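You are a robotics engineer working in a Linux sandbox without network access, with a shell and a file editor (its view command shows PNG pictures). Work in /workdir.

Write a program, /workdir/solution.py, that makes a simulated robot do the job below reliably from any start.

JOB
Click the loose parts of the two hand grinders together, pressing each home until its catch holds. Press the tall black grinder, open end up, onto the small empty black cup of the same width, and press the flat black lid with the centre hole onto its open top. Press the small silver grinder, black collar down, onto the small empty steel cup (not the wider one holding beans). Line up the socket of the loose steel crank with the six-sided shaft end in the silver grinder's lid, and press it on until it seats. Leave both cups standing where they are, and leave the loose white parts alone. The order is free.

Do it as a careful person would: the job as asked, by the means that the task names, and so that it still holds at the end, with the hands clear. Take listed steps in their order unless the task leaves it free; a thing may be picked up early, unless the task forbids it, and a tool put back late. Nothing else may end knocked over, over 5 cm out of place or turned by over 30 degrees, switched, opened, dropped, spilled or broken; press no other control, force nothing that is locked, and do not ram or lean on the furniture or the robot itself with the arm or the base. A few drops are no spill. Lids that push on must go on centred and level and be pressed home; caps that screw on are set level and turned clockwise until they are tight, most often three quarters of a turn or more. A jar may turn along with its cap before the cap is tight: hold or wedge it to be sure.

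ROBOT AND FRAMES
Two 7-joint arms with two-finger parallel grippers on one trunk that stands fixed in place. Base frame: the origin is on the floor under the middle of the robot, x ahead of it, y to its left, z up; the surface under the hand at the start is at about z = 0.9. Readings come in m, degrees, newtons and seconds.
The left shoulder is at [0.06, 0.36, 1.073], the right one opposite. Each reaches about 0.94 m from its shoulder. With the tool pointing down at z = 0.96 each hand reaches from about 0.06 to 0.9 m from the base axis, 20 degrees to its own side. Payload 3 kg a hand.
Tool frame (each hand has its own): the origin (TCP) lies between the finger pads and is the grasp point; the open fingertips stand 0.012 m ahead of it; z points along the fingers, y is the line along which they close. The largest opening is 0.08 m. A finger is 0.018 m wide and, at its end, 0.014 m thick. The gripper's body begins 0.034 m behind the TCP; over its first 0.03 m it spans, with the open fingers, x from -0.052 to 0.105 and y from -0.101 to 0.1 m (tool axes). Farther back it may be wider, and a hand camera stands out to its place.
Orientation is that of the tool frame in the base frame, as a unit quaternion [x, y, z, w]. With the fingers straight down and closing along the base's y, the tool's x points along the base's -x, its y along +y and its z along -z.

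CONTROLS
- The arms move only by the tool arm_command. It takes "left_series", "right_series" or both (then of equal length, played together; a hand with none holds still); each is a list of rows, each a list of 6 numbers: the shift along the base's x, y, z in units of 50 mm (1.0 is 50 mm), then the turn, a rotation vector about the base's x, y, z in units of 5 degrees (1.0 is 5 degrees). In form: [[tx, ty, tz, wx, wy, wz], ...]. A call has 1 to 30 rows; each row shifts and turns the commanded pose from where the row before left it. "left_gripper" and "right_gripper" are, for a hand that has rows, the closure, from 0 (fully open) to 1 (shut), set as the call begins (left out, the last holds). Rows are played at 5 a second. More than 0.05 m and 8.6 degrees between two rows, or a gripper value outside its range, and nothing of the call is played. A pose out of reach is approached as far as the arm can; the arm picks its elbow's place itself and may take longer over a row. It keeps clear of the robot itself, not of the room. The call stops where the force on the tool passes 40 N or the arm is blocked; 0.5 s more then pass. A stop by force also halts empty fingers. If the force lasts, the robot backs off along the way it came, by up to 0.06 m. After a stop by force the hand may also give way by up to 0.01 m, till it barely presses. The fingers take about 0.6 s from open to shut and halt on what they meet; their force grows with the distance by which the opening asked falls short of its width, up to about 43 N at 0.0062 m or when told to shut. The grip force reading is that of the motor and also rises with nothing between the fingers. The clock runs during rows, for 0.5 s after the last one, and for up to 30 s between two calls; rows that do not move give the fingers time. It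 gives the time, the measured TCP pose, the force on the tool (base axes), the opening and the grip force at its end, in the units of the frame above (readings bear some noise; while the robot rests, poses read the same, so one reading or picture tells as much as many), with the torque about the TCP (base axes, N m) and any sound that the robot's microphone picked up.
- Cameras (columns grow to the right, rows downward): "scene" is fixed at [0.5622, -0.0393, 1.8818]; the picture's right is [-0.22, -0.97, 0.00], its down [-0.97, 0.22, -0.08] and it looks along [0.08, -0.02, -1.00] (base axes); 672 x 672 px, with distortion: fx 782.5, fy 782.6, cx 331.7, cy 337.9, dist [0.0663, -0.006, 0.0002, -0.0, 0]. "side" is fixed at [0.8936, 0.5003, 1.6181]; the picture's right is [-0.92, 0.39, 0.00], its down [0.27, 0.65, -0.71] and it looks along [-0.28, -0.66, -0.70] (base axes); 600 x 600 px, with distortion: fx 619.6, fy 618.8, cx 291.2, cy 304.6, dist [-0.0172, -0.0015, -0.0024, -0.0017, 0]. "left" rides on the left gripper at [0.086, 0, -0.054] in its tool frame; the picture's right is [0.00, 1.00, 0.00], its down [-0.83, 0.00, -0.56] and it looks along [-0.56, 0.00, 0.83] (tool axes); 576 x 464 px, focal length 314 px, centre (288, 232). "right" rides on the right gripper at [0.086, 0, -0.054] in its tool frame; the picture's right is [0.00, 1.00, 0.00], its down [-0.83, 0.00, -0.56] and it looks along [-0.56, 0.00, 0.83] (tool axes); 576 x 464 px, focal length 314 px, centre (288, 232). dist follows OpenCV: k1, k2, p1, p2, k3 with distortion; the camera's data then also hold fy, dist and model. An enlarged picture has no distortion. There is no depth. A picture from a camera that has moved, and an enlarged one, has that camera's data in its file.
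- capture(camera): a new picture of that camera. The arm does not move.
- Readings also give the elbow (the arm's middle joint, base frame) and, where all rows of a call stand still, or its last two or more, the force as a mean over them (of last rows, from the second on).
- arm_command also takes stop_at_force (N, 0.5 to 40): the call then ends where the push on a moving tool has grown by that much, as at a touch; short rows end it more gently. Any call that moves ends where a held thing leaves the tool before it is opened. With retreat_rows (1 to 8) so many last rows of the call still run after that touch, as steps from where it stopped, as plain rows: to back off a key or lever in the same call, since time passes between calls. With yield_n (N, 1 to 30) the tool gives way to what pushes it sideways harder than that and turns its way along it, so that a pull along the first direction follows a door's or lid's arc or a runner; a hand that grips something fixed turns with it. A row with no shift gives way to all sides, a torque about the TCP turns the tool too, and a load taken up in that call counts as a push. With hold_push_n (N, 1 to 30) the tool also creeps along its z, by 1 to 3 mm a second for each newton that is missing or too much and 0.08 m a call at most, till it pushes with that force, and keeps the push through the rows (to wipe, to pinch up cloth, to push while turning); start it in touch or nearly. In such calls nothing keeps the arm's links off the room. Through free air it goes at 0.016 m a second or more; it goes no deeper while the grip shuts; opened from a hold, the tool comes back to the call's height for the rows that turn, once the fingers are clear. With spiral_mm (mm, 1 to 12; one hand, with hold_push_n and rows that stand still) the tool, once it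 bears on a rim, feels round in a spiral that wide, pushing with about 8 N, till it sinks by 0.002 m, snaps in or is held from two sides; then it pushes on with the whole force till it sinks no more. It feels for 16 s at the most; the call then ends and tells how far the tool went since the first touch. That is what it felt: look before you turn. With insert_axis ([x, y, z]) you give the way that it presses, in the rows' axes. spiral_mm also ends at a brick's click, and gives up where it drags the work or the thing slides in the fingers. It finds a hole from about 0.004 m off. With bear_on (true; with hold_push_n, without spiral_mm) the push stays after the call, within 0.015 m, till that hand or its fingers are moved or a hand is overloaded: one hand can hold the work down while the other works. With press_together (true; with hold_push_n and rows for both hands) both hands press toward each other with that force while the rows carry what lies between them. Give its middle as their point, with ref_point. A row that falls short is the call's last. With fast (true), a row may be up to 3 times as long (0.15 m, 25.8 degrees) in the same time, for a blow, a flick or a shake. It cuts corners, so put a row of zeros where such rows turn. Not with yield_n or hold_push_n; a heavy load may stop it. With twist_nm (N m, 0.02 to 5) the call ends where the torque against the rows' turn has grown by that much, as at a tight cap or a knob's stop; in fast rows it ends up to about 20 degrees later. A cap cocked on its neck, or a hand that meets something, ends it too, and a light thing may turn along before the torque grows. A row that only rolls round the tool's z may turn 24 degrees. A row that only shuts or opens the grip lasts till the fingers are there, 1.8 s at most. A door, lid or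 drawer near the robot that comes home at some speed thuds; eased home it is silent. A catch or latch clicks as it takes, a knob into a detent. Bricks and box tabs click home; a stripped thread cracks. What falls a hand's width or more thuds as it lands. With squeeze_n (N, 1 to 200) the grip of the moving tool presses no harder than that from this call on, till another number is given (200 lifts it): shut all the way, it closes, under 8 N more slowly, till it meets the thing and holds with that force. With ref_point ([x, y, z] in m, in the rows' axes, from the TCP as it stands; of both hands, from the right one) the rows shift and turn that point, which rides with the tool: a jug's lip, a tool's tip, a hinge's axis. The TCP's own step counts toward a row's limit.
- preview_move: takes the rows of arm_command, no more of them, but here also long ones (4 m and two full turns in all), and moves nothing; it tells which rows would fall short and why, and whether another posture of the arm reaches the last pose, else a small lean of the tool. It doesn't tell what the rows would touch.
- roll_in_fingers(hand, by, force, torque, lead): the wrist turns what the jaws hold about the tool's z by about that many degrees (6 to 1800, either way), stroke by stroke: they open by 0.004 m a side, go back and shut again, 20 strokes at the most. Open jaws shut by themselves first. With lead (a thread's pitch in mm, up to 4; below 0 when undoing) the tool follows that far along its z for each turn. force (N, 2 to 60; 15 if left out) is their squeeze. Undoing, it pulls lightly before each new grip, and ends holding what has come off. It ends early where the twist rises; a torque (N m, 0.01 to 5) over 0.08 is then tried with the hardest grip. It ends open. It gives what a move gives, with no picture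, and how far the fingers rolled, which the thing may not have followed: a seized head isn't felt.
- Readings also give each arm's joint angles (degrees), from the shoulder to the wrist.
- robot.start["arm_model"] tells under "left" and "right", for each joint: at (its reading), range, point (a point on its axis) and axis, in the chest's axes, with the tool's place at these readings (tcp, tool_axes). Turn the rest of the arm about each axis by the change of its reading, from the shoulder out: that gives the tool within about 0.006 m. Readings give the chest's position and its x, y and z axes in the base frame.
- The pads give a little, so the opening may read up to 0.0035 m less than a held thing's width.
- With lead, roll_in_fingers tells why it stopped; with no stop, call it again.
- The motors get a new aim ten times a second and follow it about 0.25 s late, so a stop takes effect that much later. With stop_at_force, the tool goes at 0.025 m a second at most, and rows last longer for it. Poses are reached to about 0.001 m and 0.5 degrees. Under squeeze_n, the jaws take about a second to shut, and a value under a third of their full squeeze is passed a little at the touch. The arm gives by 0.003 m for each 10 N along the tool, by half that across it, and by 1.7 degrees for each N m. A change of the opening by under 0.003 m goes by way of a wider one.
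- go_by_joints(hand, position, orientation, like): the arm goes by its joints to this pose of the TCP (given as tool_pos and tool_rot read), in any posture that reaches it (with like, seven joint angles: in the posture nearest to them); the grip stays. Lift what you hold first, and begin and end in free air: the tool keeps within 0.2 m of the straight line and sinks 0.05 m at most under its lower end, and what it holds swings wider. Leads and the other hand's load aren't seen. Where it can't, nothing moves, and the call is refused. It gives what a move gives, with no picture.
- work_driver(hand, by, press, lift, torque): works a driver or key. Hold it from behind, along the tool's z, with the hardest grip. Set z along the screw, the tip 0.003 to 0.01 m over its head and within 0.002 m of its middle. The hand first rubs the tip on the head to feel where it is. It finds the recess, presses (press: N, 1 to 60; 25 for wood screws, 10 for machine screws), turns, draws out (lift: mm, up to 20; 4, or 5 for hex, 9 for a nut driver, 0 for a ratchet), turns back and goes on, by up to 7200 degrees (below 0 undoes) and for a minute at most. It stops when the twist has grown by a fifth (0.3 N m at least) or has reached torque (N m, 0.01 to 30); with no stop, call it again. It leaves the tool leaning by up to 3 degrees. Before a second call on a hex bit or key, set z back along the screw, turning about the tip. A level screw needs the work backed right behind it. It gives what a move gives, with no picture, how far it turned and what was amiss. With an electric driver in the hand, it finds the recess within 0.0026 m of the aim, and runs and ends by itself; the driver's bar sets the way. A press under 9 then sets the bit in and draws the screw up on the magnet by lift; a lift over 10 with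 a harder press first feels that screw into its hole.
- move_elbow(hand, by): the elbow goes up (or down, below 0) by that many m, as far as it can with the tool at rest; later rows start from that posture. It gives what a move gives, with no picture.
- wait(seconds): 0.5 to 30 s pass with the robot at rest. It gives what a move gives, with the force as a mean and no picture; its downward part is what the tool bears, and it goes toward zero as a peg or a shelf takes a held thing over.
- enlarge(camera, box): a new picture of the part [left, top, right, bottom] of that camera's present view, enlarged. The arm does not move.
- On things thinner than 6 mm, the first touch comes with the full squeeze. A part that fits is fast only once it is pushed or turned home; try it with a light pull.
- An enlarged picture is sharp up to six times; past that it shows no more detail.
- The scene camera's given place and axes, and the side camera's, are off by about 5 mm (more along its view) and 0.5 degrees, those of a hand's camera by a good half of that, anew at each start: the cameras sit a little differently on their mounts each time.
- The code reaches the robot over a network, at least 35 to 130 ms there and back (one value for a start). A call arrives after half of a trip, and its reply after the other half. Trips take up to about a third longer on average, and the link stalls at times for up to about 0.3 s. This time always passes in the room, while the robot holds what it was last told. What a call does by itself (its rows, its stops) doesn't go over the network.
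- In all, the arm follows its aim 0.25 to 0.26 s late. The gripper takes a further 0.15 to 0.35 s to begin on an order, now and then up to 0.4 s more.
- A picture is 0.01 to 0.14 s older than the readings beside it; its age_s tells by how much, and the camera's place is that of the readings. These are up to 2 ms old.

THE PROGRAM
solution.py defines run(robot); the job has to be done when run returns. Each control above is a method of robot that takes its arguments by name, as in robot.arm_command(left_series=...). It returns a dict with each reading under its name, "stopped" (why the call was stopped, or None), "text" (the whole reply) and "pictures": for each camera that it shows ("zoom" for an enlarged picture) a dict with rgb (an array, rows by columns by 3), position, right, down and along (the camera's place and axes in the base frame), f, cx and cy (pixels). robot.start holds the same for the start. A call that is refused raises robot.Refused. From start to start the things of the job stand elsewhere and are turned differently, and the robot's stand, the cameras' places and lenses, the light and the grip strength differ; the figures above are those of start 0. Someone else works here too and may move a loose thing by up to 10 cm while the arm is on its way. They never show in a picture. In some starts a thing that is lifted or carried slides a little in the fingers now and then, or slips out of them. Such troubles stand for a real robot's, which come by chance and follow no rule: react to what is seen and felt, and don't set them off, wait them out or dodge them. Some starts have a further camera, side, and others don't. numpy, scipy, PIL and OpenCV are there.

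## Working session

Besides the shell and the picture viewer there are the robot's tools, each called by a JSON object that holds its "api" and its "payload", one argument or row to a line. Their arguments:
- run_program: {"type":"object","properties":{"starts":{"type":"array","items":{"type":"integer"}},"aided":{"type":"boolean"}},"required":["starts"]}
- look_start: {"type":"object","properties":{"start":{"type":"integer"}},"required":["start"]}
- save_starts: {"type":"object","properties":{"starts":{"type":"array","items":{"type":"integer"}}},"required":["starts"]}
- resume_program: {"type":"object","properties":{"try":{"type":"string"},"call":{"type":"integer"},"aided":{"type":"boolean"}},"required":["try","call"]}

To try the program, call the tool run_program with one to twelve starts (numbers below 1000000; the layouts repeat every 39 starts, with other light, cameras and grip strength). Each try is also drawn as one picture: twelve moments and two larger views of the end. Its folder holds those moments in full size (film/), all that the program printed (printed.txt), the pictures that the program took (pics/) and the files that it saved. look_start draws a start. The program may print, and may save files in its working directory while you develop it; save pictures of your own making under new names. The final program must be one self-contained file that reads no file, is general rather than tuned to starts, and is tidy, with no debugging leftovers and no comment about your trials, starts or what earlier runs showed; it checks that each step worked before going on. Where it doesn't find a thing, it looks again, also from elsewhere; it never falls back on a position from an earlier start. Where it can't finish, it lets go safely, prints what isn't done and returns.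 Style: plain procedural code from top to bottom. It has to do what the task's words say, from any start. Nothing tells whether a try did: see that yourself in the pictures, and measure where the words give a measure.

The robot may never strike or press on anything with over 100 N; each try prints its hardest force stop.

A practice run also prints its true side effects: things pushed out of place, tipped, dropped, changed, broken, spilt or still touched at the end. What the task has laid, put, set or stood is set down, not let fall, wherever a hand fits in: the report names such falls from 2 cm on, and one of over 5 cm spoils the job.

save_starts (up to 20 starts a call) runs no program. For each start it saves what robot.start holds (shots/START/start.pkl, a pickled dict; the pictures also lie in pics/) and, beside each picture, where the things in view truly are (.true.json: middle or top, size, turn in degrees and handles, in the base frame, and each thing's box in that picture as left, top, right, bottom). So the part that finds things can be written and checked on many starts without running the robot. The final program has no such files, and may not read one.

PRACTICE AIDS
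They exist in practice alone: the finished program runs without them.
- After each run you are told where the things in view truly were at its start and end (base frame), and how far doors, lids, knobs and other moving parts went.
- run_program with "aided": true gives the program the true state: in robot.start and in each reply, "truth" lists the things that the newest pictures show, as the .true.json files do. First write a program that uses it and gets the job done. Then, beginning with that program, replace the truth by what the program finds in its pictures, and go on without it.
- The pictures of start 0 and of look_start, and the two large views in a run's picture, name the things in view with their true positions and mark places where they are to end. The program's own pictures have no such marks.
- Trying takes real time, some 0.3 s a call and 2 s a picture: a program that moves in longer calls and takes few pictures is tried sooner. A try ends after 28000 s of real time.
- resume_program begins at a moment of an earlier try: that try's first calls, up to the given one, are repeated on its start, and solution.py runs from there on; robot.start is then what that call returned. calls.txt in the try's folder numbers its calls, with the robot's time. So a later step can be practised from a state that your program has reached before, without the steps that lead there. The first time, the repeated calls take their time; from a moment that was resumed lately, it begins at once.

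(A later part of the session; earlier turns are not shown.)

{"api": "run_program", "payload": {
  "starts": [0,1,2,3,4,6,7,8],
  "aided": true
}}

```text
start 0: the program ran to its end; ended at 108 s after 64 calls; force stops 0; side effects: grinder tipped; picture: runs/019_start0/film.png
truly, at the start (base frame, m): tall grinder catch cup middle [0.684, 0.136, 0.926], turned -163.0 degrees; tall coffee grinder middle [0.81, -0.04, 0.973], turned 90.0 degrees; small grinder catch cup middle [0.723, -0.033, 0.926], turned 100.0 degrees; small grinder hex drive middle [0.79, -0.3, 0.998], turned 90.0 degrees; plunger middle [0.699, 0.405, 1.023], turned 110.0 degrees; coffee press middle [0.69, 0.43, 0.986], turned 110.0 degrees; tall grinder lid middle [0.77, 0.23, 0.906], turned 90.0 degrees; small grinder lid middle [0.79, -0.3, 1.0], turned 90.0 degrees; small grinder crank handle middle [0.66, -0.181, 0.902], turned 90.0 degrees; small grinder crank knob middle [0.66, -0.13, 0.923], turned to -0.0 degrees (shut 0.0, open 360.0); small coffee grinder middle [0.79, -0.3, 0.961], turned 90.0 degrees; tall grinder shaft middle [0.81, -0.04, 0.957], turned to -0.0 degrees (shut 0.0, open 360.0); tall grinder ring burr middle [0.81, -0.04, 0.918], turned 90.0 degrees; kitchen scale middle [0.99, 0.31, 0.909], turned 90.0 degrees
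truly, at the end (base frame, m): tall grinder catch cup middle [0.684, 0.136, 0.926], turned -163.0 degrees; tall coffee grinder middle [0.81, -0.041, 0.973], turned 90.0 degrees; small grinder catch cup middle [0.723, -0.033, 0.926], turned 100.0 degrees; small grinder crank handle middle [0.66, -0.182, 0.902], turned 90.0 degrees; small grinder crank knob middle [0.66, -0.13, 0.923], turned to -0.0 degrees (shut 0.0, open 360.0); small coffee grinder middle [0.724, -0.343, 0.924], turned 121.0 degrees; small grinder shaft middle [0.737, -0.335, 0.924], turned to 0.1 degrees (shut 0.0, open 360.0); small grinder lid middle [0.691, -0.363, 0.924], turned 121.0 degrees; tall grinder shaft middle [0.81, -0.041, 0.957], turned to -0.0 degrees (shut 0.0, open 360.0); tall grinder ring burr middle [0.81, -0.041, 0.918], turned 90.0 degrees; small grinder click washer middle [0.925, -0.192, 0.902], turned 105.0 degrees; small grinder ring burr middle [0.943, -0.146, 0.907], turned -12.0 degrees; small grinder cone burr middle [0.943, -0.146, 0.908], turned 110.0 degrees; small grinder adjustment nut middle [0.955, -0.212, 0.903], turned 130.0 degrees; plunger middle [0.699, 0.405, 1.023], turned 110.0 degrees; glass succulent planter middle [0.69, -0.61, 0.942], turned 90.0 degrees
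truly, parts that move: small grinder crank knob turns from 0 (shut) to 360 (open) degrees: -0 at the start, -0 to -0 on the way, -0 at the end; tall grinder shaft turns from 0 (shut) to 360 (open) degrees: -0 at the start, -0 to -0 on the way, -0 at the end; small grinder shaft turns from 0 (shut) to 360 (open) degrees: 0.1 at the start, 0.1 to 0.1 on the way, 0.1 at the end

start 1: the program ran to its end; ended at 102 s after 63 calls; force stops 0; side effects: grinder tipped; picture: runs/019_start1/film.png
truly, at the start (base frame, m): tall grinder catch cup middle [0.67, 0.304, 0.926], turned -69.0 degrees; tall coffee grinder middle [0.81, 0.01, 0.973], turned 90.0 degrees; small grinder catch cup middle [0.698, -0.343, 0.926], turned 19.0 degrees; small grinder hex drive middle [0.79, -0.25, 0.998], turned 90.0 degrees; small grinder lid middle [0.79, -0.25, 1.0], turned 90.0 degrees; small grinder crank handle middle [0.66, -0.131, 0.902], turned 90.0 degrees; small coffee grinder middle [0.79, -0.25, 0.961], turned 90.0 degrees; small grinder crank knob middle [0.66, -0.08, 0.923], turned to -0.0 degrees (shut 0.0, open 360.0); plunger middle [0.699, 0.455, 1.023], turned 110.0 degrees; tall grinder shaft middle [0.81, 0.01, 0.957], turned to -0.0 degrees (shut 0.0, open 360.0); tall grinder lid middle [0.77, 0.28, 0.906], turned 90.0 degrees; tall grinder ring burr middle [0.81, 0.01, 0.918], turned 90.0 degrees; tall grinder cone burr middle [0.81, 0.01, 0.918], turned 90.0 degrees; coffee press middle [0.69, 0.48, 0.986], turned 110.0 degrees; glass succulent planter middle [0.69, -0.56, 0.942], turned 90.0 degrees
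truly, at the end (base frame, m): tall grinder catch cup middle [0.67, 0.304, 0.926], turned -69.0 degrees; tall coffee grinder middle [0.809, 0.009, 0.973], turned 90.0 degrees; small grinder catch cup middle [0.698, -0.343, 0.926], turned 19.0 degrees; small grinder crank handle middle [0.66, -0.131, 0.902], turned 90.0 degrees; small grinder crank knob middle [0.659, -0.079, 0.923], turned to -0.1 degrees (shut 0.0, open 360.0); small coffee grinder middle [0.864, -0.274, 0.924], turned 72.0 degrees; tall grinder shaft middle [0.809, 0.009, 0.957], turned to -0.0 degrees (shut 0.0, open 360.0); tall grinder ring burr middle [0.809, 0.009, 0.918], turned 90.0 degrees; tall grinder cone burr middle [0.809, 0.009, 0.918], turned 90.0 degrees; small grinder lid middle [0.902, -0.286, 0.924], turned 72.0 degrees; small grinder click washer middle [0.926, -0.141, 0.902], turned 105.0 degrees; small grinder ring burr middle [0.943, -0.096, 0.907], turned -12.0 degrees; small grinder cone burr middle [0.943, -0.096, 0.908], turned 110.0 degrees; small grinder adjustment nut middle [0.955, -0.162, 0.903], turned 130.0 degrees; glass succulent planter middle [0.69, -0.56, 0.942], turned 90.0 degrees; plunger middle [0.699, 0.455, 1.023], turned 110.0 degrees
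truly, parts that move: small grinder crank knob turns from 0 (shut) to 360 (open) degrees: -0 at the start, -0.1 to -0 on the way, -0.1 at the end; tall grinder shaft turns from 0 (shut) to 360 (open) degrees: -0 at the start, -0 to -0 on the way, -0 at the end

start 2: the program ran to its end; ended at 109 s after 64 calls; force stops 0; side effects: none; picture: runs/019_start2/film.png
truly, at the start (base frame, m): tall grinder catch cup middle [0.894, 0.157, 0.926], turned -88.0 degrees; tall coffee grinder middle [0.76, 0.06, 0.973], turned 90.0 degrees; small grinder catch cup middle [0.881, -0.245, 0.926], turned -164.0 degrees; small grinder hex drive middle [0.74, -0.2, 0.998], turned 90.0 degrees; small grinder lid middle [0.74, -0.2, 1.0], turned 90.0 degrees; tall grinder shaft middle [0.76, 0.06, 0.957], turned to -0.0 degrees (shut 0.0, open 360.0); small grinder crank knob middle [0.61, -0.03, 0.923], turned to -0.0 degrees (shut 0.0, open 360.0); small coffee grinder middle [0.74, -0.2, 0.961], turned 90.0 degrees; plunger middle [0.649, 0.505, 1.023], turned 110.0 degrees; small grinder crank handle middle [0.61, -0.081, 0.902], turned 90.0 degrees; tall grinder lid middle [0.72, 0.33, 0.906], turned 90.0 degrees; glass succulent planter middle [0.64, -0.51, 0.942], turned 90.0 degrees
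truly, at the end (base frame, m): tall grinder catch cup middle [0.894, 0.157, 0.926], turned -88.0 degrees; tall coffee grinder middle [0.76, 0.061, 0.973], turned 90.0 degrees; small grinder catch cup middle [0.881, -0.245, 0.926], turned -164.0 degrees; small grinder hex drive middle [0.74, -0.2, 0.998], turned 90.0 degrees; small grinder crank handle middle [0.61, -0.08, 0.902], turned 90.0 degrees; small grinder crank knob middle [0.61, -0.028, 0.923], turned to -0.1 degrees (shut 0.0, open 360.0); small coffee grinder middle [0.74, -0.2, 0.961], turned 90.0 degrees; small grinder lid middle [0.74, -0.2, 1.0], turned 90.0 degrees; tall grinder shaft middle [0.76, 0.061, 0.957], turned to -0.0 degrees (shut 0.0, open 360.0); small grinder click washer middle [0.875, -0.092, 0.902], turned 105.0 degrees; small grinder ring burr middle [0.893, -0.046, 0.907], turned -12.0 degrees; small grinder cone burr middle [0.893, -0.046, 0.908], turned 110.0 degrees; small grinder adjustment nut middle [0.905, -0.112, 0.903], turned 130.0 degrees; plunger middle [0.649, 0.505, 1.023], turned 110.0 degrees; glass succulent planter middle [0.64, -0.51, 0.942], turned 90.0 degrees; coffee press middle [0.64, 0.53, 0.986], turned 110.0 degrees
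truly, parts that move: tall grinder shaft turns from 0 (shut) to 360 (open) degrees: -0 at the start, -0 to -0 on the way, -0 at the end; small grinder crank knob turns from 0 (shut) to 360 (open) degrees: -0 at the start, -0.1 to -0 on the way, -0.1 at the end; kitchen scale tare button slides from 0 (shut) to 2 (open) mm: -0 at the start, -0 to -0 on the way, -0 at the end

start 3: the program ran to its end; ended at 107 s after 64 calls; force stops 0; side effects: none; picture: runs/019_start3/film.png
truly, at the start (base frame, m): tall grinder catch cup middle [0.786, 0.103, 0.926], turned 44.0 degrees; tall coffee grinder middle [0.76, 0.01, 0.973], turned 90.0 degrees; small grinder catch cup middle [0.694, -0.333, 0.926], turned 87.0 degrees; small grinder hex drive middle [0.74, -0.25, 0.998], turned 90.0 degrees; small grinder lid middle [0.74, -0.25, 1.0], turned 90.0 degrees; plunger middle [0.649, 0.455, 1.023], turned 110.0 degrees; small coffee grinder middle [0.74, -0.25, 0.961], turned 90.0 degrees; small grinder crank handle middle [0.61, -0.131, 0.902], turned 90.0 degrees; small grinder crank knob middle [0.61, -0.08, 0.923], turned to -0.0 degrees (shut 0.0, open 360.0); tall grinder lid middle [0.72, 0.28, 0.906], turned 90.0 degrees; tall grinder shaft middle [0.76, 0.01, 0.957], turned to -0.0 degrees (shut 0.0, open 360.0); coffee press middle [0.64, 0.48, 0.986], turned 110.0 degrees; tall grinder ring burr middle [0.76, 0.01, 0.918], turned 90.0 degrees; tall grinder cone burr middle [0.76, 0.01, 0.918], turned 90.0 degrees; glass succulent planter middle [0.64, -0.56, 0.942], turned 90.0 degrees; kitchen scale middle [0.94, 0.36, 0.909], turned 90.0 degrees
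truly, at the end (base frame, m): tall grinder catch cup middle [0.786, 0.103, 0.926], turned 44.0 degrees; tall coffee grinder middle [0.76, 0.01, 0.973], turned 90.0 degrees; small grinder catch cup middle [0.694, -0.333, 0.926], turned 87.0 degrees; small grinder hex drive middle [0.741, -0.249, 0.998], turned 90.0 degrees; small grinder crank handle middle [0.61, -0.131, 0.902], turned 90.0 degrees; small grinder crank knob middle [0.61, -0.079, 0.923], turned to 0.1 degrees (shut 0.0, open 360.0); small coffee grinder middle [0.741, -0.249, 0.961], turned 90.0 degrees; small grinder lid middle [0.741, -0.249, 1.0], turned 90.0 degrees; tall grinder shaft middle [0.76, 0.01, 0.957], turned to -0.0 degrees (shut 0.0, open 360.0); tall grinder ring burr middle [0.76, 0.01, 0.918], turned 90.0 degrees; tall grinder cone burr middle [0.76, 0.01, 0.918], turned 90.0 degrees; small grinder click washer middle [0.875, -0.142, 0.902], turned 105.0 degrees; small grinder ring burr middle [0.893, -0.096, 0.907], turned -12.0 degrees; small grinder cone burr middle [0.893, -0.096, 0.908], turned 110.0 degrees; small grinder adjustment nut middle [0.905, -0.162, 0.903], turned 130.0 degrees; plunger middle [0.649, 0.455, 1.023], turned 110.0 degrees
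truly, parts that move: small grinder crank knob turns from 0 (shut) to 360 (open) degrees: -0 at the start, -0 to 0.1 on the way, 0.1 at the end; tall grinder shaft turns from 0 (shut) to 360 (open) degrees: -0 at the start, -0 to -0 on the way, -0 at the end

start 4: the program ran to its end; ended at 101 s after 60 calls; force stops 0; side effects: none; picture: runs/019_start4/film.png
truly, at the start (base frame, m): tall grinder catch cup middle [0.758, 0.186, 0.926], turned 44.0 degrees; tall coffee grinder middle [0.76, 0.01, 0.973], turned 90.0 degrees; small grinder catch cup middle [0.891, -0.283, 0.926], turned -32.0 degrees; small grinder hex drive middle [0.74, -0.25, 0.998], turned 90.0 degrees; small grinder lid middle [0.74, -0.25, 1.0], turned 90.0 degrees; small coffee grinder middle [0.74, -0.25, 0.961], turned 90.0 degrees; small grinder crank knob middle [0.61, -0.08, 0.923], turned to -0.0 degrees (shut 0.0, open 360.0); small grinder crank handle middle [0.61, -0.131, 0.902], turned 90.0 degrees; glass succulent planter middle [0.64, -0.56, 0.942], turned 90.0 degrees; tall grinder shaft middle [0.76, 0.01, 0.957], turned to -0.0 degrees (shut 0.0, open 360.0); plunger middle [0.649, 0.455, 1.023], turned 110.0 degrees; tall grinder ring burr middle [0.76, 0.01, 0.918], turned 90.0 degrees; tall grinder cone burr middle [0.76, 0.01, 0.918], turned 90.0 degrees; tall grinder lid middle [0.72, 0.28, 0.906], turned 90.0 degrees
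truly, at the end (base frame, m): tall grinder catch cup middle [0.758, 0.186, 0.926], turned 44.0 degrees; tall coffee grinder middle [0.76, 0.011, 0.973], turned 90.0 degrees; small grinder catch cup middle [0.891, -0.283, 0.926], turned -32.0 degrees; plunger middle [0.649, 0.455, 1.023], turned 110.0 degrees; coffee press middle [0.64, 0.48, 0.986], turned 110.0 degrees
truly, parts that move: small grinder crank knob turns from 0 (shut) to 360 (open) degrees: -0 at the start, -0 to -0 on the way, 0 at the end; tall grinder shaft turns from 0 (shut) to 360 (open) degrees: -0 at the start, -0 to -0 on the way, -0 at the end; kitchen scale tare button slides from 0 (shut) to 2 (open) mm: -0 at the start, -0 to -0 on the way, -0 at the end

start 6: the program ran to its end; ended at 109 s after 64 calls; force stops 0; side effects: none; picture: runs/019_start6/film.png
truly, at the start (base frame, m): tall grinder catch cup middle [0.678, 0.114, 0.926], turned 131.0 degrees; tall coffee grinder middle [0.71, 0.01, 0.973], turned 90.0 degrees; small grinder catch cup middle [0.614, -0.041, 0.926], turned -116.0 degrees; small grinder hex drive middle [0.69, -0.25, 0.998], turned 90.0 degrees; small grinder lid middle [0.69, -0.25, 1.0], turned 90.0 degrees; small grinder crank handle middle [0.56, -0.131, 0.902], turned 90.0 degrees; small grinder crank knob middle [0.56, -0.08, 0.923], turned to -0.0 degrees (shut 0.0, open 360.0); small coffee grinder middle [0.69, -0.25, 0.961], turned 90.0 degrees; tall grinder shaft middle [0.71, 0.01, 0.957], turned to -0.0 degrees (shut 0.0, open 360.0); tall grinder lid middle [0.67, 0.28, 0.906], turned 90.0 degrees; coffee press middle [0.59, 0.48, 0.986], turned 110.0 degrees; small grinder click washer middle [0.826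, -0.141, 0.902], turned 105.0 degrees; glass succulent planter middle [0.59, -0.56, 0.942], turned 90.0 degrees
truly, at the end (base frame, m): tall grinder catch cup middle [0.678, 0.114, 0.926], turned 131.0 degrees; tall coffee grinder middle [0.71, 0.01, 0.973], turned 90.0 degrees; small grinder catch cup middle [0.614, -0.041, 0.926], turned -116.0 degrees; small grinder hex drive middle [0.691, -0.248, 0.998], turned 90.0 degrees; small grinder crank handle middle [0.561, -0.13, 0.902], turned 90.0 degrees; small grinder crank knob middle [0.561, -0.079, 0.923], turned to -0.1 degrees (shut 0.0, open 360.0); small coffee grinder middle [0.691, -0.248, 0.961], turned 90.0 degrees; small grinder lid middle [0.691, -0.248, 1.0], turned 90.0 degrees; tall grinder shaft middle [0.71, 0.01, 0.957], turned to 0.0 degrees (shut 0.0, open 360.0); small grinder click washer middle [0.826, -0.141, 0.902], turned 105.0 degrees; small grinder ring burr middle [0.843, -0.096, 0.907], turned -12.0 degrees; small grinder cone burr middle [0.843, -0.096, 0.908], turned 110.0 degrees; small grinder adjustment nut middle [0.855, -0.162, 0.903], turned 130.0 degrees; coffee press middle [0.59, 0.48, 0.986], turned 110.0 degrees; glass succulent planter middle [0.59, -0.56, 0.942], turned 90.0 degrees
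truly, parts that move: small grinder crank knob turns from 0 (shut) to 360 (open) degrees: -0 at the start, -0.1 to -0 on the way, -0.1 at the end; tall grinder shaft turns from 0 (shut) to 360 (open) degrees: -0 at the start, -0 to -0 on the way, 0 at the end

start 7: the program ran to its end; ended at 95 s after 57 calls; force stops 0; side effects: none; picture: runs/019_start7/film.png
truly, at the start (base frame, m): tall grinder catch cup middle [0.733, 0.101, 0.926], turned -56.0 degrees; tall coffee grinder middle [0.81, 0.01, 0.973], turned 90.0 degrees; small grinder catch cup middle [0.67, -0.317, 0.926], turned -87.0 degrees; small grinder hex drive middle [0.79, -0.25, 0.998], turned 90.0 degrees; small grinder lid middle [0.79, -0.25, 1.0], turned 90.0 degrees; small grinder crank handle middle [0.66, -0.131, 0.902], turned 90.0 degrees; small grinder crank knob middle [0.66, -0.08, 0.923], turned to -0.0 degrees (shut 0.0, open 360.0); small coffee grinder middle [0.79, -0.25, 0.961], turned 90.0 degrees; tall grinder shaft middle [0.81, 0.01, 0.957], turned to -0.0 degrees (shut 0.0, open 360.0); tall grinder lid middle [0.77, 0.28, 0.906], turned 90.0 degrees; plunger middle [0.699, 0.455, 1.023], turned 110.0 degrees; glass succulent planter middle [0.69, -0.56, 0.942], turned 90.0 degrees
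truly, at the end (base frame, m): tall grinder catch cup middle [0.733, 0.101, 0.926], turned -56.0 degrees; tall coffee grinder middle [0.81, 0.01, 0.973], turned 87.0 degrees; small grinder catch cup middle [0.67, -0.317, 0.926], turned -87.0 degrees; small grinder hex drive middle [0.789, -0.249, 0.998], turned 90.0 degrees; plunger middle [0.699, 0.455, 1.023], turned 110.0 degrees; coffee press middle [0.69, 0.48, 0.986], turned 110.0 degrees
truly, parts that move: small grinder crank knob turns from 0 (shut) to 360 (open) degrees: -0 at the start, -0 to -0 on the way, -0 at the end; tall grinder shaft turns from 0 (shut) to 360 (open) degrees: -0 at the start, -0 to -0 on the way, -0 at the end

start 8: the program ran to its end; ended at 105 s after 64 calls; force stops 0; side effects: none; picture: runs/019_start8/film.png
truly, at the start (base frame, m): tall grinder catch cup middle [0.782, 0.175, 0.926], turned -112.0 degrees; tall coffee grinder middle [0.71, -0.04, 0.973], turned 90.0 degrees; small grinder catch cup middle [0.79, -0.255, 0.926], turned 18.0 degrees; small grinder hex drive middle [0.69, -0.3, 0.998], turned 90.0 degrees; small grinder lid middle [0.69, -0.3, 1.0], turned 90.0 degrees; small coffee grinder middle [0.69, -0.3, 0.961], turned 90.0 degrees; small grinder crank handle middle [0.56, -0.181, 0.902], turned 90.0 degrees; small grinder crank knob middle [0.56, -0.13, 0.923], turned to -0.0 degrees (shut 0.0, open 360.0); plunger middle [0.599, 0.405, 1.023], turned 110.0 degrees; tall grinder shaft middle [0.71, -0.04, 0.957], turned to -0.0 degrees (shut 0.0, open 360.0); tall grinder lid middle [0.67, 0.23, 0.906], turned 90.0 degrees; coffee press middle [0.59, 0.43, 0.986], turned 110.0 degrees; small grinder click washer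 middle [0.825, -0.192, 0.902], turned 105.0 degrees; tall grinder ring burr middle [0.71, -0.04, 0.918], turned 90.0 degrees; tall grinder cone burr middle [0.71, -0.04, 0.918], turned 90.0 degrees; small grinder adjustment nut middle [0.855, -0.212, 0.903], turned 130.0 degrees
truly, at the end (base frame, m): tall grinder catch cup middle [0.782, 0.175, 0.926], turned -112.0 degrees; tall coffee grinder middle [0.711, -0.04, 0.973], turned 90.0 degrees; small grinder catch cup middle [0.79, -0.255, 0.926], turned 18.0 degrees; small grinder crank handle middle [0.56, -0.181, 0.902], turned 90.0 degrees; small grinder crank knob middle [0.561, -0.13, 0.923], turned to -0.2 degrees (shut 0.0, open 360.0); small coffee grinder middle [0.689, -0.3, 0.961], turned 90.0 degrees; small grinder lid middle [0.689, -0.3, 1.0], turned 90.0 degrees; tall grinder shaft middle [0.711, -0.04, 0.957], turned to -0.0 degrees (shut 0.0, open 360.0); tall grinder ring burr middle [0.711, -0.04, 0.918], turned 90.0 degrees; tall grinder cone burr middle [0.711, -0.04, 0.918], turned 90.0 degrees; small grinder click washer middle [0.825, -0.192, 0.902], turned 105.0 degrees; small grinder ring burr middle [0.843, -0.146, 0.907], turned -12.0 degrees; small grinder cone burr middle [0.843, -0.146, 0.908], turned 110.0 degrees; plunger middle [0.599, 0.405, 1.023], turned 110.0 degrees; small grinder adjustment nut middle [0.855, -0.212, 0.903], turned 130.0 degrees; coffee press middle [0.59, 0.43, 0.986], turned 110.0 degrees
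truly, parts that move: small grinder crank knob turns from 0 (shut) to 360 (open) degrees: -0 at the start, -0.2 to -0 on the way, -0.2 at the end; tall grinder shaft turns from 0 (shut) to 360 (open) degrees: -0 at the start, -0 to -0 on the way, -0 at the end; kitchen scale tare button slides from 0 (shut) to 2 (open) mm: -0 at the start, -0 to -0 on the way, -0 at the end
```

```bash
cd /workdir; for r in runs/019_*; do echo $r; grep '^Q' $r/printed.txt | sed 's/, /,/g'| cut -c1-200; done
```

```text
runs/019_start0
Q black  35 lift [0,1,-1] 0 | carry [0,1,-1] 0 | back [0,1,-1] 0
Q lid -20 lift [0,0,0] 0 | carry [-1,0,0] 0 | back [0,0,-1] 0
Q silver 0 lift [0,0,0] 0 | carry [0,0,-1] 0 | back [0,1,0] 0
Q crank 0 lift [0,-1,0] 11 | carry [0,0,0] 11 | back [1,0,0] 11
runs/019_start1
Q black  30 lift [0,-1,-1] 0 | carry [0,0,0] 0 | back [0,0,0] 0
Q lid -20 lift [0,1,0] 0 | carry [0,0,-1] 0 | back OUT at [-0.001 -0.001  0.021] | [][0.77  0.28  0.913]
Q silver 5 lift [1,0,0] 0 | carry [0,0,0] 0 | back [0,0,-1] 0
Q crank 0 lift [0,0,0] 11 | carry [0,0,0] 11 | back [0,0,0] 11
runs/019_start2
Q black  10 lift [0,0,0] 0 | carry [0,0,0] 0 | back [0,-1,-1] 0
Q lid -20 lift [0,0,0] 0 | carry [-2,2,-2] 2 | back [-1,2,-2] 2
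Q silver 0 lift [0,0,-1] 0 | carry [0,0,0] 0 | back [0,0,-1] 0
Q crank 0 lift [0,0,1] 11 | carry [0,-1,-2] 14 | back [0,-1,-2] 14
runs/019_start3
Q black  15 lift [0,0,-1] 0 | carry [0,1,-1] 0 | back [0,0,-1] 0
Q lid -20 lift [0,0,0] 0 | carry [0,0,0] 0 | back [0,0,0] 0
Q silver 0 lift [0,-1,0] 0 | carry [0,-1,0] 0 | back [0,-1,-1] 0
Q crank 0 lift [0,0,0] 11 | carry [0,0,0] 11 | back [0,0,0] 11
runs/019_start4
Q black  15 lift [0,-1,0] 0 | carry [0,-1,0] 0 | back [0,0,-1] 0
Q lid -20 lift [-1,1,0] 0 | carry [0,0,0] 0 | back [0,0,-1] 0
Q silver 0 lift [0,-1,0] 1 | carry [0,-1,-1] 1 | back [0,0,0] 1
Q crank 0 lift OUT at [0.    0.001 0.031] | [][ 0.61   -0.178   0.9152]
runs/019_start6
Q black  10 lift [0,0,-1] 0 | carry [0,0,-1] 0 | back [0,0,-1] 0
Q lid -20 lift [0,0,0] 0 | carry [1,-1,0] 0 | back [0,0,-1] 0
Q silver 0 lift [1,-1,0] 1 | carry [1,-1,-1] 1 | back [1,-1,-1] 1
Q crank 0 lift [0,0,1] 11 | carry [0,0,0] 11 | back [0,-1,0] 11
runs/019_start7
Q black  30 lift [-1,0,-29] 1 | carry [-1,0,-30] 0 | back OUT at [-0.001 -0.001  0.084] | [([0.81,0.01,0.973],87.0,0)][0.81  0.01  1.022]
Q lid -20 lift [0,0,0] 0 | carry OUT at [-0.02  -0.008  0.167] | [][0.77  0.28  0.913]
Q silver 5 lift [0,0,0] 1 | carry [0,0,-1] 1 | back [0,-1,0] 1
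Q crank 0 lift OUT at [-0.001  0.     0.03 ] | [][ 0.66   -0.178   0.9152]
runs/019_start8
Q black  10 lift [0,0,-1] 0 | carry [0,0,0] 0 | back [0,-1,0] 0
Q lid -20 lift [0,0,0] 0 | carry [0,-1,-1] 0 | back [0,0,-1] 0
Q silver 0 lift [0,0,0] 0 | carry [0,0,0] 0 | back [0,0,-1] 0
Q crank 0 lift [0,0,1] 11 | carry [0,-1,1] 11 | back [0,0,0] 11
```

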